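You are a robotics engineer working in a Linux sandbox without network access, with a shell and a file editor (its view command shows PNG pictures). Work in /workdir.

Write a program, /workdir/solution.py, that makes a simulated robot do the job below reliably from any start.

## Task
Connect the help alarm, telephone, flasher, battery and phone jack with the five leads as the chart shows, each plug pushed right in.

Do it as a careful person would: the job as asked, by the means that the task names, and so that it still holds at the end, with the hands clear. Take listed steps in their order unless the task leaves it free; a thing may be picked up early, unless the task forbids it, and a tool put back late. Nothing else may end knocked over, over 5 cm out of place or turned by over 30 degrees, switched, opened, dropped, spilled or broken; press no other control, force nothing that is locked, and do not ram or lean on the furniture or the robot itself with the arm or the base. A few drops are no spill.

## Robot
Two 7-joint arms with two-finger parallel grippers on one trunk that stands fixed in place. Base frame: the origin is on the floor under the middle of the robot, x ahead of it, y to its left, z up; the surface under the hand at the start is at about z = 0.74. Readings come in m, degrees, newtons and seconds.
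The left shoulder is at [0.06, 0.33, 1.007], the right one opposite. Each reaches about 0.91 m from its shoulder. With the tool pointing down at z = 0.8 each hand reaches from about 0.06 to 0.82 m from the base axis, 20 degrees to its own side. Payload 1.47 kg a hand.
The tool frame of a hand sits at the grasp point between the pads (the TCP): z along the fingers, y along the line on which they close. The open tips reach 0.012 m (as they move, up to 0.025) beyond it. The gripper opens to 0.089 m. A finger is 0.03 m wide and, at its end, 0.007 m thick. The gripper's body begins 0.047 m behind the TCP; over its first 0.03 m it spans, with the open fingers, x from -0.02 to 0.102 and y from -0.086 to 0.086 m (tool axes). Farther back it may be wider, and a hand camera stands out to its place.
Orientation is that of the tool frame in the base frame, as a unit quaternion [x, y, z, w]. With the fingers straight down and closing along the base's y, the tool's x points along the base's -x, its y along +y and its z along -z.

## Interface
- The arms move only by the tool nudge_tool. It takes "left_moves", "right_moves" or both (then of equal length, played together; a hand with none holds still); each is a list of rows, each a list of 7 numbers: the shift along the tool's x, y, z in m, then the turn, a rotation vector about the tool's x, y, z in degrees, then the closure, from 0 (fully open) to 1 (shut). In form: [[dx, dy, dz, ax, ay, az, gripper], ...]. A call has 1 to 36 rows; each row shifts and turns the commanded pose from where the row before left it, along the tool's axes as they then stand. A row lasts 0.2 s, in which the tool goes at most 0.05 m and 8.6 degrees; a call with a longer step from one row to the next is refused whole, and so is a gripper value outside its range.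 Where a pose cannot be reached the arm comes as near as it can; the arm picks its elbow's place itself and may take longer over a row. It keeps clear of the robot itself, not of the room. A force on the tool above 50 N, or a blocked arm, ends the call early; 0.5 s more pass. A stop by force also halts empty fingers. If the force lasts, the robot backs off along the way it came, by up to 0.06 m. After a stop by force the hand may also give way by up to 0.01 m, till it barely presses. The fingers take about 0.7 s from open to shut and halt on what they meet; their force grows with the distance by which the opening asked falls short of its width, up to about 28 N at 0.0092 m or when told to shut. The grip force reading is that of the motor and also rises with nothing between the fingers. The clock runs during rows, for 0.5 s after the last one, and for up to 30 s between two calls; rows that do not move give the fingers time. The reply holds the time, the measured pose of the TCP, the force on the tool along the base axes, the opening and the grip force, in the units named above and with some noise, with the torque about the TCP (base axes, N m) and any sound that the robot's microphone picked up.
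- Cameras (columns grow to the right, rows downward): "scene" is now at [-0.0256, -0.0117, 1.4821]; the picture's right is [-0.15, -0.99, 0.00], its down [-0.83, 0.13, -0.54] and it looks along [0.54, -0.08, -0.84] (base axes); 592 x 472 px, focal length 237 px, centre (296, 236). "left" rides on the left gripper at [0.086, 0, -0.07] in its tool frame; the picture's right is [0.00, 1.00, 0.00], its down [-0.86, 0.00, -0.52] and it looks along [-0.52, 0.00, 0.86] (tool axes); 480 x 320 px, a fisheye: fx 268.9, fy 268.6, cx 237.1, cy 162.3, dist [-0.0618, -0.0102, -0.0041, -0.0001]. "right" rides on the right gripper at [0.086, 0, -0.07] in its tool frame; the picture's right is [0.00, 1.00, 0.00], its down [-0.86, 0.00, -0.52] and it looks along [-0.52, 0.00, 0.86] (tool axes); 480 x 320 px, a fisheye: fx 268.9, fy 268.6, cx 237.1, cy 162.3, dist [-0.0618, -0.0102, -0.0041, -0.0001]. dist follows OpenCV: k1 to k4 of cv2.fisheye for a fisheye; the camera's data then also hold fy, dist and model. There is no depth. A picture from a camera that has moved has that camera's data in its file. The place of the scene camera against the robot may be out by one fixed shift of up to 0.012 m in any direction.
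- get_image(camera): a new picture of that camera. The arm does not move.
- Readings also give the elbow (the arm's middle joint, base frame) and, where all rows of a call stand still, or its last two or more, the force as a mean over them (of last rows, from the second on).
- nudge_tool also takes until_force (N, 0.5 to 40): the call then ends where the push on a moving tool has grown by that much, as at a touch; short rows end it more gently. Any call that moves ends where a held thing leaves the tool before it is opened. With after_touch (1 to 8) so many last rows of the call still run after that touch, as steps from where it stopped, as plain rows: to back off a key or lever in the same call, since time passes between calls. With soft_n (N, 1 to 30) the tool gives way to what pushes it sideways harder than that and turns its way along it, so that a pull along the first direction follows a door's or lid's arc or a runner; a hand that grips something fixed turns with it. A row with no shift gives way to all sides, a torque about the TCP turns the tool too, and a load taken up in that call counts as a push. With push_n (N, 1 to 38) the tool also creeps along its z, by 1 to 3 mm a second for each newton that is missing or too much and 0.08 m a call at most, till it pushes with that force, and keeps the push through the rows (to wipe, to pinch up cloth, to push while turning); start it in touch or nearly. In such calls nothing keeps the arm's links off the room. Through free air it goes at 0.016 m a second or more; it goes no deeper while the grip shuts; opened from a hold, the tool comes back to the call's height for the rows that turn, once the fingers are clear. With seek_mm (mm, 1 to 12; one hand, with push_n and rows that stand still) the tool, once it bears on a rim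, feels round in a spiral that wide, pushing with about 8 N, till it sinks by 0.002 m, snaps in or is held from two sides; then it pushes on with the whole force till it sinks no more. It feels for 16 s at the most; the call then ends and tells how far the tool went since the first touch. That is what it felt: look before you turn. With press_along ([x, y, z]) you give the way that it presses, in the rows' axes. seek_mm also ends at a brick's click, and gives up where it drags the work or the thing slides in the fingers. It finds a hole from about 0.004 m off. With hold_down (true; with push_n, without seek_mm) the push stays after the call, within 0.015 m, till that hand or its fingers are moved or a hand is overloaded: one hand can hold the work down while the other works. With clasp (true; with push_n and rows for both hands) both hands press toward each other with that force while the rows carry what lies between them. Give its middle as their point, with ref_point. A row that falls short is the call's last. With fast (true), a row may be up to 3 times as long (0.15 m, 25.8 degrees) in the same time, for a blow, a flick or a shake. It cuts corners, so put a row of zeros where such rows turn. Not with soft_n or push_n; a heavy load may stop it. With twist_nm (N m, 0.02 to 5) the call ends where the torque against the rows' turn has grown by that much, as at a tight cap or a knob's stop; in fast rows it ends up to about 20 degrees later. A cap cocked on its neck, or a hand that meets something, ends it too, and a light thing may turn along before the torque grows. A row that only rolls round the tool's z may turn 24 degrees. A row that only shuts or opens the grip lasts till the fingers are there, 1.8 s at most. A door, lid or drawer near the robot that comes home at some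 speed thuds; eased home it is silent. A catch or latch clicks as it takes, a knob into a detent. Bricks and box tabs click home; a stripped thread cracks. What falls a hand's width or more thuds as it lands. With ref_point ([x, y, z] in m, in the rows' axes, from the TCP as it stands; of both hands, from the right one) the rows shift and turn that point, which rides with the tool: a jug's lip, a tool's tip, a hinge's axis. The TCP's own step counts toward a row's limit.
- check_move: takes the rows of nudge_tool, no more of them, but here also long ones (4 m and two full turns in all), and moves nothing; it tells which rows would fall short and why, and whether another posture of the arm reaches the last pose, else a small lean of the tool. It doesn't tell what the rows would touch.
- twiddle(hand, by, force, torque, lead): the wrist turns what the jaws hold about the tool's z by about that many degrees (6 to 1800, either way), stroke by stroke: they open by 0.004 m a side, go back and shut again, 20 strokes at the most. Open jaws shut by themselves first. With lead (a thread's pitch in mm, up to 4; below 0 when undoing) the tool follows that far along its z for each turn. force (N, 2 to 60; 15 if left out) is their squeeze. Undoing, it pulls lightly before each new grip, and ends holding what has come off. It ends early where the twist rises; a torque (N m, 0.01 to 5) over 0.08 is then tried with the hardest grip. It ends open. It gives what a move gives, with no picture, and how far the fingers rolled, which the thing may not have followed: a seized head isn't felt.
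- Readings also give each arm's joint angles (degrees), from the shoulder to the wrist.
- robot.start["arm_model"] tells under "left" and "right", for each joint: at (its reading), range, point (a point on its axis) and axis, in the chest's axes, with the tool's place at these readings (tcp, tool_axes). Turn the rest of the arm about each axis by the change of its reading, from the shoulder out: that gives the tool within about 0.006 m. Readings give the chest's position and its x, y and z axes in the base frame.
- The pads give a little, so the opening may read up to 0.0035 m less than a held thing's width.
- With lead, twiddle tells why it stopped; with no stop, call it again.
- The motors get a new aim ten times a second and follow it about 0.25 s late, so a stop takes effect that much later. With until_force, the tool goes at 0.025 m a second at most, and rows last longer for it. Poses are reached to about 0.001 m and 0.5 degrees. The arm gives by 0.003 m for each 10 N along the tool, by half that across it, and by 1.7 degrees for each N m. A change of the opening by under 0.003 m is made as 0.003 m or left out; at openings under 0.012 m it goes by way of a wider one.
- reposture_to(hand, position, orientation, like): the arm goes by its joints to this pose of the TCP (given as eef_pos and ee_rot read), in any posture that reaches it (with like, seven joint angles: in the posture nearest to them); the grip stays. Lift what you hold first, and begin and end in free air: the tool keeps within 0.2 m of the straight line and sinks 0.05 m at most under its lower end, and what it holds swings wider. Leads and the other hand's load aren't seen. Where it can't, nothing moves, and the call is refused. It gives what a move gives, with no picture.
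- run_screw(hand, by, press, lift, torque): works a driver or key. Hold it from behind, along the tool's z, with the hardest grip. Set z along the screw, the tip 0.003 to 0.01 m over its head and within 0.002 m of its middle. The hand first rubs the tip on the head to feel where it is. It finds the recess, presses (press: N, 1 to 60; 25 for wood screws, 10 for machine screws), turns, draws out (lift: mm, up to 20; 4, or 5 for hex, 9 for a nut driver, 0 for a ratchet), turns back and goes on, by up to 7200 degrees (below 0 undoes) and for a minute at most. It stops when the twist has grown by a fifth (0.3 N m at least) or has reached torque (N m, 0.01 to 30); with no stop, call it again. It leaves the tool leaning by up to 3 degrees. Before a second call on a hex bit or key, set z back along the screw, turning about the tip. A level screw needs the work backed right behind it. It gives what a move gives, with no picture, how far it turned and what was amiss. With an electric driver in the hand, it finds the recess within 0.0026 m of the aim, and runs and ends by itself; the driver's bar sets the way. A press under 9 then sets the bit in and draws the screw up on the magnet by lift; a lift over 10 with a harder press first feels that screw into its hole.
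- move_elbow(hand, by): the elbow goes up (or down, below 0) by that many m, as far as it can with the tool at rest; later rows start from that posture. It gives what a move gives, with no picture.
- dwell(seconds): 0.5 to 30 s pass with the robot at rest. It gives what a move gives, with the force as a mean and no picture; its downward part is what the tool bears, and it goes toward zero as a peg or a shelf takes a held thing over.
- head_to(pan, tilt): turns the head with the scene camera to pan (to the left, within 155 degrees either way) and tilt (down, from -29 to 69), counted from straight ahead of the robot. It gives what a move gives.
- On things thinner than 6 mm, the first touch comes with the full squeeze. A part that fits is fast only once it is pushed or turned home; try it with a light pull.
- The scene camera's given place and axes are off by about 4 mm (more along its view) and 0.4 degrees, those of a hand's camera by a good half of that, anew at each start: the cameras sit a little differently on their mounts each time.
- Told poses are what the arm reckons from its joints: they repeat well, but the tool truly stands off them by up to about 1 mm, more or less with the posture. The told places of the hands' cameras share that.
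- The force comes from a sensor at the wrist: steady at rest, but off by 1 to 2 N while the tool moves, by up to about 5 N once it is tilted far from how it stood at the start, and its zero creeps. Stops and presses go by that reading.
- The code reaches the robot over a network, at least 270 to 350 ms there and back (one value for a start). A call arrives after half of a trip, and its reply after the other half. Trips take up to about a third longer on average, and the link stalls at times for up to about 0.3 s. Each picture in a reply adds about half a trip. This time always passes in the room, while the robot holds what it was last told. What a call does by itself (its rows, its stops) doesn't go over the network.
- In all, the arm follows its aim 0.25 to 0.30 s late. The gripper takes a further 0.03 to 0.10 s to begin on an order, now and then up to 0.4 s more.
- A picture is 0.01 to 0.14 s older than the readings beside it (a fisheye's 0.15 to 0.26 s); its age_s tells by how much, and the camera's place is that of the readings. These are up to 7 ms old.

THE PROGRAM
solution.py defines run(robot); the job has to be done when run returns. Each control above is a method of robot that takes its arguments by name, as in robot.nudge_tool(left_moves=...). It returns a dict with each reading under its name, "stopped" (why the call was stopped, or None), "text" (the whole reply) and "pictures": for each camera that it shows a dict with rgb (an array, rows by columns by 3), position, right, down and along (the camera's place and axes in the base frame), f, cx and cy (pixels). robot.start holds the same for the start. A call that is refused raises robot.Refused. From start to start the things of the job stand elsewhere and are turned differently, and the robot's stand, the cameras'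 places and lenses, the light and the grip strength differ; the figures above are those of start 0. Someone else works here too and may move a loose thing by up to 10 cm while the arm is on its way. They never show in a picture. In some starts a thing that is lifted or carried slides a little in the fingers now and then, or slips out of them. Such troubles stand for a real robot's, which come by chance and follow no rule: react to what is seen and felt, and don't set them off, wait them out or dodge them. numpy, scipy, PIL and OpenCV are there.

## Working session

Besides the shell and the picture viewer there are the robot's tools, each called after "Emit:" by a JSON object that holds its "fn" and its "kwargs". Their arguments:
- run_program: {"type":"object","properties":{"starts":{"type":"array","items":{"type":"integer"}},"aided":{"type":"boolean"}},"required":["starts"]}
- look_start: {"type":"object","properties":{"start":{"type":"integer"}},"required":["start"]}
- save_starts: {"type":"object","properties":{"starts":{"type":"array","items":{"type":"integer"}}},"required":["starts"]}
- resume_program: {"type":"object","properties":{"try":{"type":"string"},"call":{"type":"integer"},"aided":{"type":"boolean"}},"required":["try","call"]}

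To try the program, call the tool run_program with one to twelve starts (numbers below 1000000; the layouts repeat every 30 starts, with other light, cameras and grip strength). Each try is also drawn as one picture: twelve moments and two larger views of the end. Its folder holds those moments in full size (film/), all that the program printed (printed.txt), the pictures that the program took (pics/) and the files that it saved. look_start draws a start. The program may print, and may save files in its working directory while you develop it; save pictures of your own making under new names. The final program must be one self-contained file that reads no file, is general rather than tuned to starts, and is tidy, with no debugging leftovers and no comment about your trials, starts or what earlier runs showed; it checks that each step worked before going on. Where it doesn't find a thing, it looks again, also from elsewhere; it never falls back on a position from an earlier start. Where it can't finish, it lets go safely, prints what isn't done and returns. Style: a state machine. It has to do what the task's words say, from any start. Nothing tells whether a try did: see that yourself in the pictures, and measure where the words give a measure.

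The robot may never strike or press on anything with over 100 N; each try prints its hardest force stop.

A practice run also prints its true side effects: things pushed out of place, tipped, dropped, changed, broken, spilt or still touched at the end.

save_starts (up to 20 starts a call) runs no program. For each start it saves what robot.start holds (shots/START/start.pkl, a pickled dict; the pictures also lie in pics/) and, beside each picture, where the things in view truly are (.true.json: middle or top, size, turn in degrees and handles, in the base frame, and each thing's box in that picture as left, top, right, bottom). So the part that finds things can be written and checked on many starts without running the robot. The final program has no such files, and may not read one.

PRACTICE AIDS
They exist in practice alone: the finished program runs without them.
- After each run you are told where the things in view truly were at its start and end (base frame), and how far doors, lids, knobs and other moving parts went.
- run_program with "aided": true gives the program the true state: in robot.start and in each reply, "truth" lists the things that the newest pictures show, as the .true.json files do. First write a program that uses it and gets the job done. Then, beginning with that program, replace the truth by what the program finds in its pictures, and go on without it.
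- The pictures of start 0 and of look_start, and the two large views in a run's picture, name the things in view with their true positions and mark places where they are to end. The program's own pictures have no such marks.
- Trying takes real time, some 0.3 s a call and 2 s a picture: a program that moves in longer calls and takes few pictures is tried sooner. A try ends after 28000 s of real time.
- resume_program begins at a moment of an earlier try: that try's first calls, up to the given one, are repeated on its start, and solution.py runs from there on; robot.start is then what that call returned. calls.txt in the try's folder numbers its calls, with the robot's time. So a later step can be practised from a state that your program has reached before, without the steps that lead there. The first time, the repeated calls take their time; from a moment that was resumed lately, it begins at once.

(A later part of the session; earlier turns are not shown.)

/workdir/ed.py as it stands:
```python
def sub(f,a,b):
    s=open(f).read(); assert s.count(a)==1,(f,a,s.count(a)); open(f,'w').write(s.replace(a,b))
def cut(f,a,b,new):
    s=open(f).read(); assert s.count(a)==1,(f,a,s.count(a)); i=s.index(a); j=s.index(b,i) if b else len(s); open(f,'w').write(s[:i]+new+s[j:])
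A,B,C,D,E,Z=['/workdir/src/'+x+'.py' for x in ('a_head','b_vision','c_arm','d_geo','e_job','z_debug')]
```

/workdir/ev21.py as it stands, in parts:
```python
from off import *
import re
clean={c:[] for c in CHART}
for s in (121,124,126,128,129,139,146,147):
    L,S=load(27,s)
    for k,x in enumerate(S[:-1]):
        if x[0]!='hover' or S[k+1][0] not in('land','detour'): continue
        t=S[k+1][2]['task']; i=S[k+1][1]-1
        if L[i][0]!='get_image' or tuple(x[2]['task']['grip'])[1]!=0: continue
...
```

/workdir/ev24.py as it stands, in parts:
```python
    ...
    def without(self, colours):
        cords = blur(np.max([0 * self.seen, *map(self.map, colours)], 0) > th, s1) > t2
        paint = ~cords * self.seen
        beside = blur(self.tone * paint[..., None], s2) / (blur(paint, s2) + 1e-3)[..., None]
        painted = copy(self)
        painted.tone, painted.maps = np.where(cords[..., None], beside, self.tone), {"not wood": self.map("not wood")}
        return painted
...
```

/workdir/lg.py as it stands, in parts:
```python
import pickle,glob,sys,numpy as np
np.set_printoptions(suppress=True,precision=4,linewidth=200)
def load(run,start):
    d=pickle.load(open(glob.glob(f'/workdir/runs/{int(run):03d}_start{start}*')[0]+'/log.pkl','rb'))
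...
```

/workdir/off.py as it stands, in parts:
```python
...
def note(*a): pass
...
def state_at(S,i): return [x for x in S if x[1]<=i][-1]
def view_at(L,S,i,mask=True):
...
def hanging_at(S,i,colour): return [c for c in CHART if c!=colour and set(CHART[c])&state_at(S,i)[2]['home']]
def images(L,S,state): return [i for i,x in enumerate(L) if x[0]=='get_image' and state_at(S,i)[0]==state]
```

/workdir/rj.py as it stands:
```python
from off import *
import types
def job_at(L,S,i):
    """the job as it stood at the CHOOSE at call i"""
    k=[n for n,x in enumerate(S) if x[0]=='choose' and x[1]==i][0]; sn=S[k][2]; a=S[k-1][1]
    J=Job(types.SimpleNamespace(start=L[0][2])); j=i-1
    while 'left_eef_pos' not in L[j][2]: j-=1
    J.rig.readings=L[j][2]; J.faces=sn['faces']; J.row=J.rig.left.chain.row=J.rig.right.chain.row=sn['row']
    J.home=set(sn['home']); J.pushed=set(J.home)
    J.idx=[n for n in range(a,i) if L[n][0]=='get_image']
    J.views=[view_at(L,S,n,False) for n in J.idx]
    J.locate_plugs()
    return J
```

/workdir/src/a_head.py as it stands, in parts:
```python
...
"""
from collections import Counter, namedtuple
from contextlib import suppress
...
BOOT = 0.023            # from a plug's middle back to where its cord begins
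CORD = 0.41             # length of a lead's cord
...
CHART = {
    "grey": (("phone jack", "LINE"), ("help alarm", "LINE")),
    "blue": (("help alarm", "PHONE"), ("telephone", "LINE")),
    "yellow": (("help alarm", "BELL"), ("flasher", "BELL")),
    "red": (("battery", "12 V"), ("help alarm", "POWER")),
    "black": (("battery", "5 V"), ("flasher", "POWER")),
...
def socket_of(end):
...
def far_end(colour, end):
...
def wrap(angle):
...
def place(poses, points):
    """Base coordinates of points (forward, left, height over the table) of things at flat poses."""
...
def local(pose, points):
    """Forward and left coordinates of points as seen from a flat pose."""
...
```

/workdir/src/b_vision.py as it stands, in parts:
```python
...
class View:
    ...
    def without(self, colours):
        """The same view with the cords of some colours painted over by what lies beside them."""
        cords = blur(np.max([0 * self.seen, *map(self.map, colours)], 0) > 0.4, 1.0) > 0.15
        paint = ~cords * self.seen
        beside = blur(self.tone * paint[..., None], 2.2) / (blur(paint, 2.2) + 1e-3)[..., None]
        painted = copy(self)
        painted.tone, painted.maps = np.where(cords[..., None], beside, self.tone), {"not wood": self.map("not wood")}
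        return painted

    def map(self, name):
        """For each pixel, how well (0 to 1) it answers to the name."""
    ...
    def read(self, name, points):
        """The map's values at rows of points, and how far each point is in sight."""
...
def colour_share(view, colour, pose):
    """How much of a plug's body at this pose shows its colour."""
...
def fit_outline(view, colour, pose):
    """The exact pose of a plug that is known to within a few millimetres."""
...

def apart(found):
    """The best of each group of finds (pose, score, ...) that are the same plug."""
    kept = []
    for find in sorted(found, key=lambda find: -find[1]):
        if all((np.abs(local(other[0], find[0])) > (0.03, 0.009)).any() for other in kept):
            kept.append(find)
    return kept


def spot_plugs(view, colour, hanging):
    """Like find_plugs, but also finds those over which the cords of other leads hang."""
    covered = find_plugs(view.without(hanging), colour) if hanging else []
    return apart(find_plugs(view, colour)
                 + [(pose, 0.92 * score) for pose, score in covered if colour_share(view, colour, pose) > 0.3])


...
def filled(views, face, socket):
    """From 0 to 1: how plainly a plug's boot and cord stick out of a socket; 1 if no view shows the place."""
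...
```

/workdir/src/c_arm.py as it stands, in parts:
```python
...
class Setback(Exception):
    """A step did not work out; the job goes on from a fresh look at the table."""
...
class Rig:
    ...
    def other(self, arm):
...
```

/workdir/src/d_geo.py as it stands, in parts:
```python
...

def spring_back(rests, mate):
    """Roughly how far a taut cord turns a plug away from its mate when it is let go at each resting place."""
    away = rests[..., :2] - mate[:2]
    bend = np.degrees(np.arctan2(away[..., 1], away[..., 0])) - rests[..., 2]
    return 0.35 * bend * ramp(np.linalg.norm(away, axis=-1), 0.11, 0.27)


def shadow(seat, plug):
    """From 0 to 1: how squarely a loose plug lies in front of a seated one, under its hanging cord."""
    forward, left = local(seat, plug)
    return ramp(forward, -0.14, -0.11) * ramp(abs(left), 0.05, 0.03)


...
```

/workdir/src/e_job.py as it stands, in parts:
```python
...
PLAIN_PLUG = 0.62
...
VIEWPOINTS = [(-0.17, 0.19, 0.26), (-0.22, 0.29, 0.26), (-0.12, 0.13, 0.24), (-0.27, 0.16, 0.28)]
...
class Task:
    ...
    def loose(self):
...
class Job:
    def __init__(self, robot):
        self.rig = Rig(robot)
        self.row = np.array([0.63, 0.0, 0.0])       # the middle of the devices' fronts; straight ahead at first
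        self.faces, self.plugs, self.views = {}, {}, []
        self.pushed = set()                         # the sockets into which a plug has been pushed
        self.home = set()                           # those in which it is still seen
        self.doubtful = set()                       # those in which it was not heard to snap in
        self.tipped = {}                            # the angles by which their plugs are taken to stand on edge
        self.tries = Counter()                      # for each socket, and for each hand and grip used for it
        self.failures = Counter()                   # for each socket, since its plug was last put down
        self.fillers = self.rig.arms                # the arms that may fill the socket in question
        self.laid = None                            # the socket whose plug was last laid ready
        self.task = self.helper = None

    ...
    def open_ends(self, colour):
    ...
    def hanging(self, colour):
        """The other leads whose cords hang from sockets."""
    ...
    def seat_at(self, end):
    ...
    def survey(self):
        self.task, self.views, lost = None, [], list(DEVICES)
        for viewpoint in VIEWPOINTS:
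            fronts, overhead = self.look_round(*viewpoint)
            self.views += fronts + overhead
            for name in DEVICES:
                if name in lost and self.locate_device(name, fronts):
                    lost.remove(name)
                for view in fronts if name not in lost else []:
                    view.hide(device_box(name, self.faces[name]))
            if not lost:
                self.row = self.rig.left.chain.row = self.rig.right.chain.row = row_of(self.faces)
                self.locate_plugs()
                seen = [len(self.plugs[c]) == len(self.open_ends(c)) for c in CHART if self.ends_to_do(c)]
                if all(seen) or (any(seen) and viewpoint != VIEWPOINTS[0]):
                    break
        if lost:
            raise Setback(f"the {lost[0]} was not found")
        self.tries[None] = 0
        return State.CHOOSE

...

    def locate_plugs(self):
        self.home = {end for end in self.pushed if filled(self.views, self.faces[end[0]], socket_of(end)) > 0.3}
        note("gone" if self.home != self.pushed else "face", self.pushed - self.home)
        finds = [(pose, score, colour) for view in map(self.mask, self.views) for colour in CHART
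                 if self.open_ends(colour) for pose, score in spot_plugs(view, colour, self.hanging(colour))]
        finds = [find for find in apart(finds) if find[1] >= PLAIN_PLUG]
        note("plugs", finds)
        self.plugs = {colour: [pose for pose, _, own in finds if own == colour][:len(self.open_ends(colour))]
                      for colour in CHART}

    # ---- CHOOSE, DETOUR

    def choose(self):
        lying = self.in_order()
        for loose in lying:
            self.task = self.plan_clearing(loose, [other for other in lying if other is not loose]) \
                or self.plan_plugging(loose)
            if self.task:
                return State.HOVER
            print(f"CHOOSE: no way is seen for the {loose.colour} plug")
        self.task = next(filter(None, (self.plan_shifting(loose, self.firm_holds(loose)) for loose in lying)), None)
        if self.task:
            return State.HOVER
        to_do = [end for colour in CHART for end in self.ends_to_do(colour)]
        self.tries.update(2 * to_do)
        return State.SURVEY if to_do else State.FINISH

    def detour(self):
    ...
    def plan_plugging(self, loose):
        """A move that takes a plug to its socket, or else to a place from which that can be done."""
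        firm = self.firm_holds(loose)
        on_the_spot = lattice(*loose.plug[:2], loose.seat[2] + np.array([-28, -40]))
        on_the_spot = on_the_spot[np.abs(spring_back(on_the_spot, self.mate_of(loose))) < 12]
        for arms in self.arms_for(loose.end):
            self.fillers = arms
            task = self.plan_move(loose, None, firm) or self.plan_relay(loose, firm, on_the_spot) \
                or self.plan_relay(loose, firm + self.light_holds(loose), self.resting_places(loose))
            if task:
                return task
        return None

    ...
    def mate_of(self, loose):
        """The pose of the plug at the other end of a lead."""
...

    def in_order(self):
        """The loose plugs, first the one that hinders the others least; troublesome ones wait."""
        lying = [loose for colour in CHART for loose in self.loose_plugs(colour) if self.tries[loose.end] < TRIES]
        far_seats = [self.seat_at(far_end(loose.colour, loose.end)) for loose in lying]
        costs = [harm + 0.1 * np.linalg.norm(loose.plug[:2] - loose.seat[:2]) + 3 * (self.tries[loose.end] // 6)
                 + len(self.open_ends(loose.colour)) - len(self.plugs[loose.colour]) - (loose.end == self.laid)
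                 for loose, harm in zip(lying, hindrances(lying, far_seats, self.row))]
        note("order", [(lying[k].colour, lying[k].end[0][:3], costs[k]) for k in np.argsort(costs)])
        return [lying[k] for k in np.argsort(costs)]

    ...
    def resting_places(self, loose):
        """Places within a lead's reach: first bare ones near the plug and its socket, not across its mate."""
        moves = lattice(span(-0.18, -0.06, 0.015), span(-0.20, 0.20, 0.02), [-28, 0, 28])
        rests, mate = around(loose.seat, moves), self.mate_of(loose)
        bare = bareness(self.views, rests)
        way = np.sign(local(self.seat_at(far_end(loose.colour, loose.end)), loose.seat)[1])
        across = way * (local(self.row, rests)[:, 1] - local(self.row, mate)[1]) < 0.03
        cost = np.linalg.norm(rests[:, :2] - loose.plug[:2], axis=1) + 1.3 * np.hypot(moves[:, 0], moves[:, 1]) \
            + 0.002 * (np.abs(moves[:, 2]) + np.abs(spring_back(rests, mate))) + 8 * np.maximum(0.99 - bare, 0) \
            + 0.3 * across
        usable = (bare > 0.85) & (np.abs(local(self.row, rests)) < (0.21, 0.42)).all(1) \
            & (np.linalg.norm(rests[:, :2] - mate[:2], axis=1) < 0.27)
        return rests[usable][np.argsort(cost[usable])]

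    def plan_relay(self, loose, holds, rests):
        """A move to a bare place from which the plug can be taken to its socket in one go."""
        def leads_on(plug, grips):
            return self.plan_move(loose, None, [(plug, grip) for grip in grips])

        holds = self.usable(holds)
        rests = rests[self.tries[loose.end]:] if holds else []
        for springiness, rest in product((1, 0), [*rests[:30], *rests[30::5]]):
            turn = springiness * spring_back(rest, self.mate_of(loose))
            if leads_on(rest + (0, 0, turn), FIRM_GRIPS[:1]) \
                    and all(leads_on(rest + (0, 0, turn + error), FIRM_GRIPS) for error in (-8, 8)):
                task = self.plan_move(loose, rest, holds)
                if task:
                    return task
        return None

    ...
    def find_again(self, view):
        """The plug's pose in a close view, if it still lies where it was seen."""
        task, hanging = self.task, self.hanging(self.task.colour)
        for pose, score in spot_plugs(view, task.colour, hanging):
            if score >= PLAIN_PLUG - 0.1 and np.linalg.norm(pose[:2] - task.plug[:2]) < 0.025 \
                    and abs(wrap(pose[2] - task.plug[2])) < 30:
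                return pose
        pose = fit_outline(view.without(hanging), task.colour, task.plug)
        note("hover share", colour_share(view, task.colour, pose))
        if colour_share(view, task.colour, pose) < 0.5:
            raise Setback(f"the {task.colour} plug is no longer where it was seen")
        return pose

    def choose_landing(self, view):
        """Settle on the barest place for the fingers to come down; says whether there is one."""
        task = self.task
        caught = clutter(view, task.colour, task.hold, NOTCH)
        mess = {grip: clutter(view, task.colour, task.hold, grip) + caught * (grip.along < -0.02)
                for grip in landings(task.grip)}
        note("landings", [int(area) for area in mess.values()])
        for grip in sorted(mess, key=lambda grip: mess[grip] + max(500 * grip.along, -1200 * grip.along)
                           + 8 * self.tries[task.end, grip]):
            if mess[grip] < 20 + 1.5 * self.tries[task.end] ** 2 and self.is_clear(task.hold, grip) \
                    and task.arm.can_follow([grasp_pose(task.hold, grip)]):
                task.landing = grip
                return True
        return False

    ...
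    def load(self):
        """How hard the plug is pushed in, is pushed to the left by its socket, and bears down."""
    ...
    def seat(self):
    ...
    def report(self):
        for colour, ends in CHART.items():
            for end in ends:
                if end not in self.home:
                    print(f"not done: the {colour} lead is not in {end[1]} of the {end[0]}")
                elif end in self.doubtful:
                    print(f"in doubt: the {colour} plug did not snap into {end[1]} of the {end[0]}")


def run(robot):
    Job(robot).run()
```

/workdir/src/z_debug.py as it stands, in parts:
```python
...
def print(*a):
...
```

```bash
cd /workdir && cat sb2.py; python3 sb2.py | cut -c1-200 | tail -70
```

```text
from off import *
import os
rows=[]
for d in sorted(glob.glob('/workdir/runs/01[4-9]*')+glob.glob('/workdir/runs/02*')):
    if not os.path.exists(d+'/log.pkl'): continue
    D=pickle.load(open(d+'/log.pkl','rb')); L,S=D['log'],D['states']
    N=open(d+'/notes.txt').read()
    for k,x in enumerate(S):
        if x[0]!='lay': continue
        t=x[2]['task']; far=far_end(t['colour'],t['end'])
        nx=[y for y in S[k+1:] if y[0]=='land' and y[2]['task']['end']==t['end']]
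        if not nx or nx[0][1]-x[1]>40 or t['grip'][1]!=0: continue
        p=nx[0][2]['task']['plug']; r=t['rest']
        if far in x[2]['home']:
            f=x[2]['faces'][far[0]]; m=np.array([*spot(f,-BODY/2,socket_of(far).side)[:2],f[2]]); kind='seated'
        else:
            T=[q for i in range(x[1],nx[0][1]) for q in loose(L,i,t['colour']) if np.linalg.norm(q[:2]-p[:2])>0.02]
            if not T: continue
            m=T[-1]; kind='loose'
        a=r[:2]-m[:2]; dr=np.degrees(np.arctan2(a[1],a[0])); b=wrap(dr-r[2]); s=np.sign(b)
        rows.append((kind,round(np.linalg.norm(a),3),round(abs(b)),round(s*wrap(dr-m[2])),round(s*wrap(p[2]-r[2])),round(float(s*spring_back(r,m))),round(1000*np.linalg.norm(p[:2]-r[:2])),t['colour'],d[-12:]))
for r in sorted(rows): print(*r)
pickle.dump(rows,open('sb2.pkl','wb'))
loose 0.004 101 72 -15 0 60 yellow /022_start55
loose 0.161 50 81 -6 6 1 blue /022_start54
loose 0.208 95 101 35 20 5 black /014_start88
loose 0.211 97 92 -19 21 13 black /014_start88
loose 0.222 158 117 39 39 39 black /014_start88
seated 0.094 166 140 2 0 3 grey 027_start128
seated 0.095 143 108 0 0 1 grey /022_start50
seated 0.099 127 126 -16 0 8 grey /026_start53
seated 0.105 162 132 1 0 2 grey /015_start38
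seated 0.11 139 103 19 0 0 grey 028_start140
seated 0.112 149 123 12 1 6 grey 028_start151
seated 0.114 151 104 20 1 2 grey 028_start140
seated 0.124 176 146 38 5 3 grey 028_start143
seated 0.125 171 148 4 6 5 grey 028_start134
seated 0.128 173 -146 -35 -7 4 grey 028_start143
seated 0.129 140 109 25 6 1 grey /021_start46
seated 0.134 167 125 22 9 9 grey 028_start158
seated 0.149 129 130 5 11 4 black /021_start67
seated 0.153 158 136 15 15 9 grey /021_start44
seated 0.156 141 112 32 14 7 grey 028_start143
seated 0.158 105 107 8 11 4 yellow 028_start158
seated 0.161 118 116 2 13 1 grey /021_start72
seated 0.162 139 112 33 16 8 black 028_start140
seated 0.175 105 111 8 15 3 black 028_start143
seated 0.175 113 107 3 16 5 black 028_start134
seated 0.175 132 97 24 19 3 grey 028_start140
seated 0.175 149 114 30 21 14 grey 028_start140
seated 0.176 140 111 47 20 5 grey 028_start143
seated 0.179 115 115 5 17 1 grey 028_start132
seated 0.183 101 103 6 16 1 black 028_start154
seated 0.187 115 114 18 19 4 grey 027_start124
seated 0.19 102 104 22 18 2 black 028_start133
seated 0.193 74 95 13 13 2 grey 028_start140
seated 0.194 111 105 21 20 5 black /021_start44
seated 0.194 112 105 34 21 4 black 027_start129
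seated 0.194 133 99 32 24 5 grey /022_start50
seated 0.195 112 112 11 21 2 grey /015_start42
seated 0.2 104 106 27 20 2 black 027_start131
seated 0.2 107 108 28 21 3 black /022_start50
seated 0.201 170 -164 -49 -38 25 grey 027_start128
seated 0.207 102 102 35 22 72 blue 027_start128
seated 0.209 101 103 28 22 5 black /021_start43
seated 0.209 104 104 34 22 9 yellow 028_start154
seated 0.211 106 106 24 23 2 grey 028_start132
seated 0.215 104 112 25 24 2 blue 027_start121
seated 0.223 104 103 38 26 1 grey /021_start45
seated 0.23 106 105 46 28 8 grey /022_start53
seated 0.231 142 141 2 38 9 grey /024_start53
seated 0.232 97 124 15 26 3 yellow /021_start47
seated 0.234 137 134 30 37 16 grey 028_start143
seated 0.247 125 123 35 38 5 grey 028_start132
seated 0.247 133 131 0 40 8 grey /025_start53
seated 0.249 103 104 47 31 10 grey 028_start132
seated 0.249 104 103 44 31 8 grey /021_start72
seated 0.249 163 133 49 49 10 grey /015_start38
seated 0.259 107 99 25 35 2 grey /022_start50
seated 0.259 111 110 46 36 7 grey 028_start132
seated 0.262 113 113 45 38 4 grey /015_start42
seated 0.262 122 120 43 41 4 grey /021_start72
seated 0.265 149 116 62 50 8 grey /022_start50
seated 0.268 97 92 43 34 3 grey /022_start50
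```

```bash
cd /workdir && python3 sbk.py 28 | grep -E "=====|grey/pho" | cut -c1-170; python3 sbk.py 27 | grep -E "=====|grey/pho" | cut -c1-170
```

```text
===== 120
302 grey/pho r (0.466 0.171 15)>(0.466 0.171 -22) [2 0 2 0 0 0 2 0 0 2 0 0 4] L0/-0.3 G15.2 LAY
327 grey/pho r (0.466 0.170 2)>(0.466 0.170 -33) [0 0 0 0 0 0 0 0 0 3 0 0 3] L7/0.2 G14.9 LAY
351 grey/pho r (0.465 0.169 -2)>(0.489 0.189 -21) [0 0 0 0 0 0 0 0 0 1 0 0 1] L13/0.1 G15.2 LAY
375 grey/pho r (0.486 0.187 6)>(0.451 0.228 -23) [0 0 0 0 0 0 0 0 0 1 0 0 0] L0/-0.6 G15.2 LAY
398 grey/pho r (0.460 0.234 14)>(0.414 0.144 -23) [232 86 418 29 11 9 597 9 9 678 13 0 472] L19/0.5 G14.9 LAY
===== 127
===== 130
327 grey/pho l (0.506 0.232 7)>(0.526 0.203 6) [0 0 0 0 0 0 0 0 0 0 0 0 0] L0/-0.6 G15.2 LAY
===== 132
353 grey/pho l (0.628 0.177 27)>(0.680 0.265 -16) [0 0 0 0 0 0 0 0 0 0 0 0 0] L0/0.3 G14.7 LAY
415 grey/pho l (0.669 0.253 28)>(0.697 0.320 -14) [0 0 0 0 0 0 0 0 0 12 0 0 6] L7/-0.2 G14.7 LAY
437 grey/pho l (0.693 0.312 33)>(0.613 0.305 -16) [0 0 0 0 0 0 0 0 0 0 0 0 24] L0/-0.0 G15.3 LAY
458 grey/pho l (0.611 0.302 23)>(0.686 0.281 -14) [10 9 5 9 6 6 4 0 0 1 0 0 23] L-7/0.6 G14.7 LAY
480 grey/pho l (0.682 0.279 10)>(0.667 0.330 -15) [0 0 0 0 0 0 0 0 0 0 0 0 25] L0/-0.1 G15.3 LAY
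501 grey/pho l (0.659 0.322 32)>(0.661 0.247 -15) [0 0 0 0 0 0 0 0 0 0 0 0 31] L7/-0.0 G14.7 LAY
===== 133
===== 134
400 grey/pho r (0.448 0.159 40)>(0.485 0.231 -26) [0 0 0 0 0 0 0 0 0 0 0 0 16] L0/0.1 G15.1 LAY
468 grey/pho l (0.490 0.234 3)>(0.489 0.151 -26) [14 20 7 20 20 14 0 6 0 0 0 0 11] L-7/-0.1 G15.1 LAY
490 grey/pho l (0.490 0.155 -26)> [57 11 140 0 0 0 232 1 0 293 6 0 208] L13/-0.4 G14.9 BACK_OFF REGRIP *537 the grey plug is in LINE of the ph
===== 140
475 grey/pho r (0.472 0.177 6)>(0.472 0.177 -22) [2 0 2 0 0 0 2 0 0 2 0 0 6] L0/0.3 G15.0 LAY
500 grey/pho r (0.469 0.179 1)>(0.469 0.179 -34) [0 0 0 0 0 0 0 0 0 7 0 0 0] L7/-0.1 G15.0 LAY
*524 CHOOSE: no way is seen for the gre 524 grey/pho l (0.470 0.178 -9)>(0.460 0.261 35) [15 23 12 23 22 16 45 8 0 108 0 0 61] L0/-0.1 G14.7 LAY
545 grey/pho r (0.461 0.260 44)>(0.435 0.161 -23) H[[00:0,20:0,25:0,36:10,48:114,88:129,60:227,72:269]] L-25/-0.5 G7.7 LAY
567 grey/pho r (0.440 0.163 -9)>(0.416 0.218 -23) H[[00:0,20:0,25:13,88:136,36:223,72:221,60:239,48:267]] L0/-0.5 G15.0 LAY
589 grey/pho r (0.426 0.223 8)>(0.461 0.242 -22) [332 340 324 349 357 361 299 362 357 265 321 0 26] L-27/-0.7 G15.0 LAY
614 grey/pho r (0.459 0.242 4)>(0.440 0.178 -21) H[[20:0,36:0,48:0,60:0,72:0,00:0,88:0,25:0]] L-36/-0.5 G2.8 LAY
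===== 143
434 grey/pho r (0.415 0.126 63)>(0.415 0.126 -33) [2 7 0 16 27 79 0 180 308 0 147 200 0] L0/-0.5 G14.9 LAY
457 grey/pho l (0.415 0.126 4)>(0.415 0.126 -44) [0 0 0 0 2 2 0 2 2 5 3 0 20] L26/-0.4 G14.9 LAY
479 grey/pho r (0.413 0.126 -7)>(0.465 0.216 -33) [0 0 0 0 0 0 17 0 0 72 0 0 106] L7/0.1 G14.9 LAY
503 grey/pho l (0.457 0.214 15)>(0.360 0.228 -6) [0 0 0 0 0 0 0 0 0 1 0 0 54] L0/-0.0 G15.1 LAY
524 grey/pho r (0.370 0.240 25)>(0.466 0.195 -32) [0 0 0 0 0 0 0 0 0 0 0 0 60] L13/-0.2 G15.1 LAY
===== 148
===== 151
455 grey/pho r (0.457 0.188 15)>(0.457 0.188 -20) [2 5 0 5 5 5 0 3 0 0 0 0 0] L0/-0.3 G15.3 LAY
===== 154
431 grey/pho l (0.547 0.199 12)>(0.597 0.259 -7) [0 0 0 0 0 0 0 0 0 0 0 0 0] L0/0.3 G14.7 LAY
===== 158
338 grey/pho r (0.470 0.211 12)>(0.470 0.211 -31) [0 0 0 0 0 0 0 0 0 0 0 0 0] L0/0.5 G15.0 LAY
===== 121
551 grey/pho r (0.457 0.185 12)>(0.449 0.236 -21) [325 313 328 290 256 220 336 161 90 336 0 0 186] *556 DETOUR: the grey plug cannot be dr
592 grey/pho l (0.463 0.186 14)>(0.335 0.180 -20) [323 317 323 309 291 262 319 224 160 317 1 0 159] *596 DETOUR: the grey plug cannot be dr
604 grey/pho l (0.457 0.185 11)>(0.350 0.182 -20) [333 326 327 316 295 265 323 213 153 313 0 0 198] *608 DETOUR: the grey plug cannot be dr
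731 grey/pho r (0.463 0.186 16)>(0.452 0.235 -19) [318 309 325 296 273 240 323 198 134 318 0 0 150] *736 DETOUR: the grey plug cannot be dr
791 grey/pho r (0.459 0.185 11)>(0.452 0.254 -18) [351 349 344 343 334 311 333 272 207 331 8 0 207] *796 DETOUR: the grey plug cannot be dr
805 grey/pho r (0.463 0.186 13)>(0.436 0.233 -20) [325 318 325 310 294 272 323 232 168 322 1 0 167] *810 DETOUR: the grey plug cannot be dr
825 grey/pho l (0.463 0.186 14)>(0.350 0.183 -21) [325 318 330 308 290 262 326 225 165 324 1 0 153] *829 DETOUR: the grey plug cannot be dr
*837 CHOOSE: no way is seen for the gre 837 grey/pho l (0.458 0.185 11)>(0.418 0.233 7) [322 317 322 310 297 274 319 236 186 317 0 0 191] *841 DETOUR: the grey plug canno
849 grey/pho r (0.457 0.185 11)>(0.450 0.236 -20) [340 327 338 301 267 217 334 149 77 334 0 0 213] *854 DETOUR: the grey plug cannot be dr
863 grey/pho l (0.458 0.185 12)>(0.336 0.180 -20) [339 344 330 341 337 327 322 297 247 322 23 0 168] L-27/-1.0 G14.7 LAY
===== 122
===== 123
===== 124
496 grey/pho l (0.543 0.199 14)>(0.599 0.257 -7) [0 0 0 0 0 0 0 0 0 0 0 0 0] L0/0.4 G15.4 LAY
===== 125
===== 126
===== 128
372 grey/pho l (0.472 0.211 13)>(0.442 0.359 9) H[[25:145,88:161,36:216,72:286,48:309,60:343]] L-88/1.9 G4.1 *381 CARRY: the left hand did not get w !clinging
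441 grey/pho r (0.430 0.266 34)>(0.479 0.204 -20) [161 190 163 224 207 170 171 137 32 198 40 0 421] 446 grey/pho r (0.431 0.268 31)>(0.479 0.204 -20) H[[72:1,60:18,88:0,4
471 grey/pho l (0.474 0.278 32)>(0.442 0.359 9) H[[48:151,60:185,36:226,72:213,88:237,25:330]] L-72/3.3 *477 LAND: something lies beside the gr
486 grey/pho l (0.473 0.278 30)>(0.442 0.359 9) H[[48:159,60:209,36:236,88:220,25:320,72:218]] L-88/3.5 *492 LAND: something lies beside the gr
500 grey/pho l (0.471 0.277 30)>(0.363 0.165 -19) [177 92 227 23 0 0 327 0 0 399 0 0 333] L19/0.2 G15.0 LAY
524 grey/pho r (0.369 0.183 30)>(0.482 0.203 -19) [92 199 36 231 281 336 12 303 177 4 138 0 0] L54/0.3 *533 LAND: the right hand did not get w !clinging
546 grey/pho r (0.346 0.200 53)>(0.484 0.184 -19) [151 216 77 267 312 320 25 275 184 14 55 0 0] L-27/0.3 G15.3 LAY
571 grey/pho l (0.483 0.185 -22)> [0 0 0 0 0 0 0 0 0 0 1 0 0] L7/0.3 G15.0 REGRIP !clinging !clinging !clinging !clinging !clinging !clinging *613 the grey plug is in LIN
===== 129
===== 131
379 grey/pho l (0.448 0.135 31)>(0.486 0.205 28) [0 0 0 0 0 0 0 0 0 0 0 0 0] L0/-0.2 G14.8 LAY
===== 139
398 grey/pho l (0.662 0.224 -26)>(0.674 0.296 -42) [1 0 1 0 0 0 1 0 0 1 0 0 2] L0/0.1 G14.8 LAY
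===== 146
17 grey/pho r (0.382 0.024 -5)>(0.416 0.089 -31) [329 325 324 324 316 305 315 296 292 306 121 0 206] L54/-0.0 G14.8 LAY
42 grey/pho l (0.414 0.087 4)>(0.469 0.089 -33) [0 0 0 0 0 0 0 0 0 0 0 0 0] L7/-0.5 G14.8 LAY
64 grey/pho r (0.466 0.087 0)>(0.461 0.169 -33) [0 0 0 0 0 0 0 0 0 0 0 0 0] L0/-0.6 G14.8 LAY
87 grey/pho l (0.466 0.167 -2)>(0.471 0.088 24) [18 33 10 54 96 170 18 248 333 36 59 0 0] L-7/0.6 G15.2 LAY
===== 147
```

```bash
cd /workdir && cat > p29.py <<'EOF'
from ed import *
sub(B,"> 0.4, 1.0) > 0.15","> 0.2, 1.0) > 0.1")
sub(B,"if colour_share(view, colour, pose) > 0.3])","if colour_share(view, colour, pose) > 0.2])")
sub(B,'''def apart(found):''','''def alike(first, second):
    return np.linalg.norm(first[:2] - second[:2]) < 0.025 and abs(wrap(first[2] - second[2])) < 30


def apart(found):''')
sub(A,"from collections import Counter, namedtuple","from collections import Counter, defaultdict, namedtuple")
sub(E,'''        self.pushed = set()   ''','''        self.seen_at = defaultdict(list)            # for each lead, where its plugs have been seen lying
        self.missed_at = defaultdict(list)          # and where a closer look showed none
        self.pushed = set()   ''')
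sub(E,"        for viewpoint in VIEWPOINTS:\n","        for effort, viewpoint in enumerate(VIEWPOINTS):\n")
sub(E,"                self.locate_plugs()\n","                self.locate_plugs(PLAIN_PLUG - 0.04 * effort ** 2)\n")
sub(E,"(any(seen) and viewpoint != VIEWPOINTS[0])","(any(seen) and effort)")
cut(E,"    def locate_plugs(self):","    # ---- CHOOSE",'''    def locate_plugs(self, least_score):
        self.home = {end for end in self.pushed if filled(self.views, self.faces[end[0]], socket_of(end)) > 0.3}
        note("gone" if self.home != self.pushed else "face", self.pushed - self.home)
        finds = [(pose, score + self.expected(colour, pose), colour)
                 for view in map(self.mask, self.views) for colour in CHART if self.open_ends(colour)
                 for pose, score in spot_plugs(view, colour, self.hanging(colour))]
        finds = [find for find in apart(finds) if find[1] >= least_score]
        note("plugs", finds)
        for colour in CHART:
            self.plugs[colour] = [pose for pose, _, own in finds if own == colour][:len(self.open_ends(colour))]
            self.seen_at[colour] += self.plugs[colour]

    def expected(self, colour, pose):
        """What earlier looks, and the reach of the cord from a seated mate, add to a find's score."""
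        seen, missed = (sum(alike(pose, other) for other in poses[colour]) for poses in (self.seen_at, self.missed_at))
        seats = [self.seat_at(end) for end in CHART[colour] if end in self.home]
        return 0.25 * bool(seen) - 0.4 * missed - any(np.linalg.norm(pose[:2] - seat[:2]) > CORD for seat in seats)

''')
sub(E,'''        self.tries.update(2 * to_do)
''','''        self.tries.update(2 * to_do)
        self.missed_at.clear()
''')
cut(E,"            if score >= PLAIN_PLUG - 0.1 and","    def choose_landing",'''            if score >= PLAIN_PLUG - 0.1 and alike(pose, task.plug):
                return pose
        uncovered = view.without(hanging)
        pose = fit_outline(uncovered, task.colour, task.plug)
        shares = [colour_share(one, task.colour, pose) for one in (view, uncovered)]
        note("hover share", *shares)
        if shares[0] < 0.2 or max(shares) < 0.5:
            self.missed_at[task.colour].append(task.plug)
            raise Setback(f"the {task.colour} plug is no longer where it was seen")
        return pose

''')
EOF
python3 p29.py && cat > ev25.py <<'EOF'
from off import *
import sys
for run,st in [(28,s) for s in (158,120,127,130,132,133,134,140,143,148,151,154)]+[(27,s) for s in (121,122,123,124,125,126,128,129,131,139,146,147)]:
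    L,S=load(run,st)
    for i in images(L,S,'hover'):
        t=state_at(S,i)[2]['task']; c=t['colour']; h=hanging_at(S,i,c); v=view_at(L,S,i)
        F=[s for p,s in spot_plugs(v,c,h) if alike(p,t['plug'])]
        if max(F,default=0)<0.52:
            w=v.without(h); p=fit_outline(w,c,t['plug'])
            print(run,st,i,c,t['plug'].round(3),'%.2f raw %.2f painted %.2f'%(max(F,default=0),colour_share(v,c,p),colour_share(w,c,p)),[x[0] for x in S if x[1]>i][0],flush=True)
EOF
time python3 ev25.py
```

```text
28 158 413 black [  0.414   0.07  -30.   ] 0.00 raw 0.04 painted 0.00 recover
28 158 435 black [  0.411   0.071 -30.8  ] 0.00 raw 0.05 painted 0.00 recover
28 158 486 black [  0.414   0.07  -30.   ] 0.00 raw 0.03 painted 0.00 recover
28 158 594 black [0.532 0.092 9.2  ] 0.00 raw 0.00 painted 0.00 recover
28 158 608 black [ 0.418  0.192 58.2  ] 0.00 raw 0.14 painted 0.02 recover
28 158 622 black [ 0.4    0.168 67.4  ] 0.00 raw 0.22 painted 0.04 recover
28 158 636 black [ 0.4    0.167 67.2  ] 0.00 raw 0.20 painted 0.07 recover
28 158 650 black [ 0.399  0.166 68.8  ] 0.00 raw 0.23 painted 0.09 recover
28 158 664 black [ 0.419  0.193 57.4  ] 0.00 raw 0.18 painted 0.02 recover
28 158 690 black [ 0.399  0.166 67.8  ] 0.00 raw 0.30 painted 0.07 recover
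28 158 712 black [  0.414   0.077 -48.5  ] 0.00 raw 0.06 painted 0.00 recover
28 158 726 black [ 0.4    0.167 64.3  ] 0.00 raw 0.23 painted 0.12 recover
28 158 748 black [  0.416   0.076 -46.9  ] 0.00 raw 0.09 painted 0.00 recover
28 158 762 black [ 0.4    0.167 64.6  ] 0.00 raw 0.22 painted 0.05 recover
28 158 776 black [ 0.4    0.168 65.9  ] 0.00 raw 0.28 painted 0.10 recover
28 158 806 black [ 0.399  0.164 68.2  ] 0.00 raw 0.24 painted 0.07 recover
28 158 820 black [ 0.4    0.168 66.5  ] 0.00 raw 0.21 painted 0.05 recover
real	1m55.780s
user	1m55.874s
sys	0m0.968s
```

```bash
cd /workdir && nproc && sed -i 's/J.locate_plugs()/J.locate_plugs(PLAIN_PLUG)/' rj.py && cat src/z_debug.py | sed -n 1,56p && cat > ev26.py <<'EOF'
from off import *
import sys,types
from multiprocessing import Pool
def one(a):
    run,st=a; L,S=load(run,st); J=Job(types.SimpleNamespace(start=L[0][2])); out=[]
    for k,x in enumerate(S):
        if x[0]=='recover' and S[k-1][0]=='hover' and st==158: t=S[k-1][2]['task']; J.missed_at[t['colour']].append(t['plug'])
        if x[0]!='choose': continue
        sn=x[2]; J.faces=sn['faces']; J.row=sn['row']; J.home=set(sn['home']); J.pushed=set(J.home)
        idx=[n for n in range(S[k-1][1],x[1]) if L[n][0]=='get_image']
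        V=[view_at(L,S,n,False) for n in idx]
        for e in range((len(V)+3)//4):
            J.views=V[:4*e+4]; J.locate_plugs(PLAIN_PLUG-0.04*e*e)
            seen=[len(J.plugs[c])==len(J.open_ends(c)) for c in CHART if J.open_ends(c)]
            if all(seen): break
        for c in CHART:
            new=[p.round(3).tolist() for p in J.plugs[c] if not any(alike(p,q) for q in sn['plugs'][c])]
            old=[p.round(3).tolist() for p in sn['plugs'][c] if not any(alike(p,q) for q in J.plugs[c])]
            if new or old or len(J.plugs[c])<len(J.open_ends(c)): out.append(f'{run} {st} {x[1]} views {len(J.views)}/{len(V)} {c} new {new} old {old}')
    return out
with Pool(4) as P:
    for o in P.imap(one,[(28,s) for s in (158,120,127,130,132,133,134,140,143,148,151,154)]+[(27,s) for s in (121,122,123,124,125,126,128,129,131,139,146,147)]):
        for l in o: print(l,flush=True)
EOF
time OMP_NUM_THREADS=1 timeout 570 python3 ev26.py
```

```text
2


# ---- DEBUG
import pickle as _pk, time as _tm, traceback as _tb
np.set_printoptions(suppress=True, precision=4, linewidth=220)
_LOG, _NOTES = [], open("notes.txt", "w")
def _fmt(x):
    if isinstance(x, (float, np.floating)): return "%.2f" % x if abs(x) > 0.1 else "%.4f" % x
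    if isinstance(x, (list, tuple)): return "[" + " ".join(map(_fmt, x)) + "]"
    return str(x)
def note(*a):
    _NOTES.write("  %d " % len(_LOG) + " ".join(map(_fmt, a)) + "\n"); _NOTES.flush()
_print = print
def print(*a):
    note("PRINT", *a)
    if " plug is in " not in a[0]: _print(len(_LOG), a[0][:70])
def _pack(r):
    enc = lambda im: cv2.imencode(".jpg", im[..., ::-1], [cv2.IMWRITE_JPEG_QUALITY, 94, cv2.IMWRITE_JPEG_SAMPLING_FACTOR, cv2.IMWRITE_JPEG_SAMPLING_FACTOR_444])[1].tobytes()
    return {**r, "pictures": {c: {**p, "rgb": enc(p["rgb"])} for c, p in (r.get("pictures") or {}).items()}}
class _Robot:
    def __init__(s, r): s.r, s.start, s.Refused = r, r.start, r.Refused; _LOG.append(("start", {}, _pack(r.start)))
    def __getattr__(s, n):
        def f(**k):
            try: r = getattr(s.r, n)(**k)
            except s.Refused as e:
                _LOG.append((n, k, {"refused": str(e)})); note("! refused", n, str(e)[:150]); raise
            _LOG.append((n, k, _pack(r)))
            if r.get("stopped") or r.get("heard"): note("!", n, r.get("stopped"), r.get("heard"))
            return r
        return f
_STATES = []
def _wrap(name):
    g = getattr(Job, name)
    def f(self):
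        t = self.task
        snap = dict(faces={k: v.copy() for k, v in self.faces.items()}, home=set(self.home), row=self.row.copy(),
                    mounts={a.name: a.mount for a in self.rig.arms},
                    task=t and dict(colour=t.colour, end=t.end, plug=t.plug.copy(), hold=t.hold.copy(), landing=t.landing and tuple(t.landing), rest=t.rest, arm=t.arm.name, grip=tuple(t.grip), misses=t.misses))
        if name == "push" and _STATES[-1][0] == "push": return g(self)
        _STATES.append((name, len(_LOG), snap))
        _NOTES.write("%s call %d t %.0f real %.0f %s\n" % (name.upper(), len(_LOG), self.rig.readings["t"], _tm.time() - _T0,
                     "" if name != "hover" else " ".join(map(_fmt, (t.colour, t.end, t.arm.name, t.plug, t.rest, tuple(t.grip), t.cost, np.degrees(t.joints).round())))))
        if LIMIT and len(self.home) >= LIMIT and name == "survey": return None
        return g(self)
    setattr(Job, name, f)
for _s in State: _wrap(_s.name.lower())
_T0 = _tm.time()
def run(robot):
    job = None
    try:
        job = Job(_Robot(robot)); job.run()
    except Exception:
        _print(_tb.format_exc()[-900:]); note(_tb.format_exc())
    finally:
        _pk.dump(dict(log=_LOG, states=_STATES), open("log.pkl", "wb"))
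        _print("home", len(job.home), "calls", len(_LOG), "real %.0f" % (_tm.time() - _T0))multiprocessing.pool.RemoteTraceback: 
"""
Traceback (most recent call last):
  File "/workdir/ev26.py", line 17, in one
    new=[p.round(3).tolist() for p in J.plugs[c] if not any(alike(p,q) for q in sn['plugs'][c])]
                                                                                ~~^^^^^^^^^
KeyError: 'plugs'
"""

The above exception was the direct cause of the following exception:

Traceback (most recent call last):
  File "/workdir/ev26.py", line 22, in <module>
    for o in P.imap(one,[(28,s) for s in (158,120,127,130,132,133,134,140,143,148,151,154)]+[(27,s) for s in (121,122,123,124,125,126,128,129,131,139,146,147)]):
             ~~~~~~^^^^^^^^^^^^^^^^^^^^^^^^^^^^^^^^^^^^^^^^^^^^^^^^^^^^^^^^^^^^^^^^^^^^^^^^^^^^^^^^^^^^^^^^^^^^^^^^^^^^^^^^^^^^^^^^^^^^^^^^^^^^^^^^^^^^^^^^^^^^^
KeyError: 'plugs'

real	0m6.050s
user	0m10.457s
sys	0m1.215s
```

```bash
cd /workdir && grep -m2 " plugs " runs/028_start158/notes.txt | cut -c1-300; python3 - <<'EOF'
s=open('/workdir/ev26.py').read()
s=s.replace("out=[]\n","""out=[]
    import re
    OLD={}
    for l in open('/workdir/runs/%03d_start%d/notes.txt'%(run,st)):
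        m=re.match(r'  (\\d+) plugs',l)
        if m: OLD[int(m[1])]=[(np.array(a.split(),float),c) for a,c in re.findall(r'\\[\\[([^\\[\\]]*)\\] \\S+ (\\w+)\\]',l)]
""",1)
s=s.replace("        for c in CHART:\n            new=","        sn['plugs']={c:[p for p,o in OLD[x[1]] if o==c][:len(J.open_ends(c))] for c in CHART}\n        for c in CHART:\n            new=").replace("Pool(4)","Pool(2)")
open('/workdir/ev26.py','w').write(s)
EOF
time OMP_NUM_THREADS=1 python3 ev26.py > ev26.txt; cat ev26.txt
```

```text
  9 plugs [[[ 0.496  0.115 14.9  ] 0.99 grey] [[ 0.4695  0.211  12.    ] 0.98 grey] [[  0.3929   0.2483 -14.3   ] 0.98 blue] [[ 0.4827 -0.1067 10.8   ] 0.97 black] [[ 0.5027 -0.2045  6.7   ] 0.97 black] [[ 0.5309  0.053  13.2   ] 0.95 red] [[ 0.5564 -0.0459 11.5   ] 0.94 red] [[  0.5713  -0.2413 -16
  52 plugs [[[  0.393    0.2478 -14.3   ] 0.98 blue] [[ 0.4832 -0.1048 11.3   ] 0.98 black] [[ 0.5033 -0.204   8.8   ] 0.97 black] [[ 0.4698  0.2115 11.5   ] 0.96 grey] [[  0.4189   0.3452 -13.1   ] 0.95 blue] [[ 0.5559 -0.0456 12.6   ] 0.94 red] [[  0.5719  -0.2425 -15.5   ] 0.94 yellow] [[ 0.5302 
28 158 187 views 8/8 black new [[0.475, -0.128, 72.1]] old [[0.23, 0.239, 96.4]]
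28 158 238 views 8/8 black new [[0.476, -0.126, 70.4]] old []
28 158 288 views 8/8 black new [[0.475, -0.129, 70.7]] old []
28 158 338 views 4/8 black new [[0.477, -0.131, 69.0]] old []
28 158 369 views 4/8 black new [[0.479, -0.126, 66.2]] old [[0.383, 0.091, -54.8]]
28 158 409 views 4/8 black new [[0.477, -0.129, 68.3]] old [[0.414, 0.07, -30.0]]
28 158 431 views 4/8 black new [[0.478, -0.128, 66.7]] old [[0.411, 0.071, -30.8]]
28 158 453 views 4/8 black new [[0.474, -0.13, 83.6]] old []
28 158 482 views 4/8 black new [[0.473, -0.13, 92.5]] old [[0.414, 0.07, -30.0]]
28 158 504 views 4/8 black new [[0.478, -0.129, 67.1]] old []
28 158 538 views 4/8 black new [[0.479, -0.126, 65.8]] old []
28 158 590 views 4/8 black new [[0.477, -0.133, 71.3]] old [[0.532, 0.092, 9.2]]
28 158 604 views 4/4 black new [[0.473, -0.13, 96.0]] old [[0.418, 0.192, 58.2]]
28 158 618 views 4/4 black new [[0.477, -0.13, 67.8]] old [[0.4, 0.168, 67.4]]
28 158 632 views 4/4 black new [[0.474, -0.129, 93.1]] old [[0.4, 0.168, 67.2]]
28 158 646 views 4/4 black new [[0.478, -0.129, 68.0]] old [[0.399, 0.166, 68.8]]
28 158 660 views 4/4 black new [[0.479, -0.127, 66.6]] old [[0.419, 0.193, 57.4]]
28 158 686 views 4/4 black new [] old [[0.399, 0.166, 67.8]]
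28 158 708 views 8/8 black new [] old [[0.414, 0.077, -48.5]]
28 158 722 views 4/4 black new [] old [[0.4, 0.167, 64.3]]
28 158 744 views 4/8 black new [[0.473, -0.129, 97.4]] old [[0.416, 0.076, -46.9]]
28 158 758 views 4/4 black new [] old [[0.4, 0.167, 64.6]]
28 158 772 views 4/4 black new [] old [[0.4, 0.168, 65.9]]
28 158 794 views 8/8 black new [] old [[0.346, 0.64, -97.2]]
28 158 802 views 4/4 black new [] old [[0.399, 0.164, 68.2]]
28 158 816 views 4/4 black new [] old [[0.4, 0.168, 66.5]]
28 158 830 views 4/4 black new [] old []
27 121 224 views 8/8 black new [[0.431, 0.657, 24.4]] old []
27 121 252 views 8/8 black new [[0.337, 0.639, -96.0]] old []
27 121 272 views 4/4 black new [] old []
27 121 447 views 4/4 black new [] old []
27 126 305 views 4/4 grey new [] old [[0.438, 0.01, -97.3]]
27 126 323 views 4/4 grey new [] old [[0.442, 0.018, -103.2]]
real	8m7.200s
user	15m31.957s
sys	0m9.557s
```

```bash
cd /workdir && cat > p30.py <<'EOF'
from ed import *
cut(E,'''        for colour in CHART:
            self.plugs[colour] = [pose''',"    # ---- CHOOSE",'''        for colour, ends in CHART.items():
            seats = [self.seat_at(end) for end in ends if end in self.home]
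            poses = seats + [pose for pose, _, own in finds if own == colour]
            in_reach = [pose for pose in poses if np.linalg.norm(pose[:2] - poses[0][:2]) < CORD + BOOT]
            self.plugs[colour] = in_reach[len(seats):2]
            self.seen_at[colour] += self.plugs[colour]

    def expected(self, colour, pose):
        """What earlier looks at the same place add to a find's score."""
        seen, missed = (sum(alike(pose, other) for other in poses[colour]) for poses in (self.seen_at, self.missed_at))
        return 0.25 * bool(seen) - 0.4 * missed

''')
EOF
python3 p30.py; python3 - <<'EOF'
import pickle,numpy as np
from scipy.optimize import least_squares
R=[r for r in pickle.load(open('/workdir/sb2.pkl','rb')) if r[0]=='seated']
d=np.array([r[1] for r in R]); b=np.array([r[2] for r in R],float); s=np.array([r[4] for r in R],float); old=np.array([r[5] for r in R],float); m=np.array([r[3] for r in R],float)
neg=m<0; b[neg]=360-b[neg]; s[neg]*=-1; old[neg]*=-1; m[neg]+=360
g=np.array([r[7]=='grey' for r in R])
print('old',np.std(s-old),np.mean(s-old),np.median(abs(s-old)))
f=lambda p: p[0]*np.maximum(0,b-(p[1]-p[2]*d))
r=least_squares(lambda p:f(p)-s,[0.5,170,500],loss='soft_l1',f_scale=5); print(r.x,np.std(f(r.x)-s),np.median(abs(f(r.x)-s)))
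f2=lambda p: np.maximum(0,p[0]*b+p[1]+p[2]*d+p[3]*m)
r=least_squares(lambda p:f2(p)-s,[0.5,-80,250,0],loss='soft_l1',f_scale=5); print(r.x,np.std(f2(r.x)-s),np.median(abs(f2(r.x)-s)))
for i in np.argsort(d): print(d[i],b[i],m[i],b[i]-m[i],s[i],round(f2(r.x)[i]),R[i][7],sep='\t')
EOF
```

```text
old 13.493526414619746 3.6785714285714284 10.0
[2.83939422e-01 2.28571084e+02 1.02518841e+03] 12.282753528148799 8.494897920564398
[  0.51007056 -29.2054533  312.0832023   -0.60217284] 12.231790640632127 5.123112980797529
0.094	166.0	140.0	26.0	2.0	0	grey
0.095	143.0	108.0	35.0	0.0	8	grey
0.099	127.0	126.0	1.0	-16.0	0	grey
0.105	162.0	132.0	30.0	1.0	7	grey
0.11	139.0	103.0	36.0	19.0	14	grey
0.112	149.0	123.0	26.0	12.0	8	grey
0.114	151.0	104.0	47.0	20.0	21	grey
0.124	176.0	146.0	30.0	38.0	11	grey
0.125	171.0	148.0	23.0	4.0	8	grey
0.128	187.0	214.0	-27.0	35.0	0	grey
0.129	140.0	109.0	31.0	25.0	17	grey
0.134	167.0	125.0	42.0	22.0	23	grey
0.149	129.0	130.0	-1.0	5.0	5	black
0.153	158.0	136.0	22.0	15.0	17	grey
0.156	141.0	112.0	29.0	32.0	24	grey
0.158	105.0	107.0	-2.0	8.0	9	yellow
0.161	118.0	116.0	2.0	2.0	11	grey
0.162	139.0	112.0	27.0	33.0	25	black
0.175	105.0	111.0	-6.0	8.0	12	black
0.175	113.0	107.0	6.0	3.0	19	black
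0.175	149.0	114.0	35.0	30.0	33	grey
0.175	132.0	97.0	35.0	24.0	34	grey
0.176	140.0	111.0	29.0	47.0	30	grey
0.179	115.0	115.0	0.0	5.0	16	grey
0.183	101.0	103.0	-2.0	6.0	17	black
0.187	115.0	114.0	1.0	18.0	19	grey
0.19	102.0	104.0	-2.0	22.0	19	black
0.193	74.0	95.0	-21.0	13.0	12	grey
0.194	112.0	105.0	7.0	34.0	25	black
0.194	111.0	105.0	6.0	21.0	25	black
0.194	133.0	99.0	34.0	32.0	40	grey
0.195	112.0	112.0	0.0	11.0	21	grey
0.2	104.0	106.0	-2.0	27.0	22	black
0.2	107.0	108.0	-1.0	28.0	23	black
0.201	190.0	196.0	-6.0	49.0	12	grey
0.207	102.0	102.0	0.0	35.0	26	blue
0.209	101.0	103.0	-2.0	28.0	26	black
0.209	104.0	104.0	0.0	34.0	26	yellow
0.211	106.0	106.0	0.0	24.0	27	grey
0.215	104.0	112.0	-8.0	25.0	23	blue
0.223	104.0	103.0	1.0	38.0	31	grey
0.23	106.0	105.0	1.0	46.0	33	grey
0.231	142.0	141.0	1.0	2.0	30	grey
0.232	97.0	124.0	-27.0	15.0	18	yellow
0.234	137.0	134.0	3.0	30.0	33	grey
0.247	133.0	131.0	2.0	0.0	37	grey
0.247	125.0	123.0	2.0	35.0	38	grey
0.249	163.0	133.0	30.0	49.0	52	grey
0.249	103.0	104.0	-1.0	47.0	38	grey
0.249	104.0	103.0	1.0	44.0	40	grey
0.259	107.0	99.0	8.0	25.0	47	grey
0.259	111.0	110.0	1.0	46.0	42	grey
0.262	122.0	120.0	2.0	43.0	43	grey
0.262	113.0	113.0	0.0	45.0	42	grey
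0.265	149.0	116.0	33.0	62.0	60	grey
0.268	97.0	92.0	5.0	43.0	49	grey
```

```bash
cd /workdir && cat > p31.py <<'EOF'
from ed import *
cut(D,"def spring_back(rests, mate):","def shadow(","")
sub(E,"np.abs(spring_back(on_the_spot, self.mate_of(loose))) < 12]","np.abs(self.spring_back(loose, on_the_spot)) < 12]")
sub(E,'''    def in_order(self):''','''    def side_of(self, loose):
        """1 for the plug that belongs at the left end of its lead, -1 for the other."""
        return np.sign(local(self.seat_at(far_end(loose.colour, loose.end)), loose.seat)[1])

    def spring_back(self, loose, rests):
        """Roughly how far its bent cord turns a plug away from its mate when it is let go at each resting place."""
        offset, side = rests - self.mate_of(loose), self.side_of(loose)
        splay = 310 * (np.linalg.norm(offset[..., :2], axis=-1) - 0.115)
        return side * np.maximum(0, splay - 0.6 * side * wrap(offset[..., 2]))

    def in_order(self):''')
sub(E,'''        way = np.sign(local(self.seat_at(far_end(loose.colour, loose.end)), loose.seat)[1])
        across = way * (''','''        across = self.side_of(loose) * (''')
sub(E,'''            + 0.002 * (np.abs(moves[:, 2]) + np.abs(spring_back(rests, mate))) + 8 * np.maximum(0.99 - bare, 0) \\
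            + 0.3 * across''','''            + 0.002 * (np.abs(moves[:, 2]) + np.abs(self.spring_back(loose, rests))) \\
            + 8 * np.maximum(0.99 - bare, 0) + 0.3 * across''')
sub(E,"springiness * spring_back(rest, self.mate_of(loose))","springiness * self.spring_back(loose, rest)")
EOF
python3 p31.py; cat ev22.py; time python3 ev22.py 28:120:302 28:132:353 28:134:400 28:140:475 28:143:434 28:151:455 28:154:431 28:158:338 27:146:17 2>&1 | cut -c1-200
```

```text
from rj import *
for a in sys.argv[1:]:
    r,s,cs=a.split(':'); L,S=load(r,s)
    for c in map(int,cs.split(',')):
        J=job_at(L,S,c); J.tries["flasher","POWER"]=6; t0=time.time(); J.choose(); t=J.task
        show=lambda t: print(s,c,t.colour,t.end[0][:5],t.arm.name[0],t.grip[:2],t.plug.round(3),t.rest,t.rest is not None and round(float(spring_back(t.rest,J.mate_of(t.loose)))),'%.0fs'%(time.time()-t0))
        show(t)
        if t.colour=='grey':
            try: J.detour(); show(J.task)
            except Setback as e: print(e)
Traceback (most recent call last):
  File "/workdir/ev22.py", line 7, in <module>
    show(t)
    ~~~~^^^
  File "/workdir/ev22.py", line 6, in <lambda>
    show=lambda t: print(s,c,t.colour,t.end[0][:5],t.arm.name[0],t.grip[:2],t.plug.round(3),t.rest,t.rest is not None and round(float(spring_back(t.rest,J.mate_of(t.loose)))),'%.0fs'%(time.time()-t0))
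                                                                                                                                      ^^^^^^^^^^^
NameError: name 'spring_back' is not defined
real	0m28.061s
user	0m27.917s
sys	0m0.268s
```

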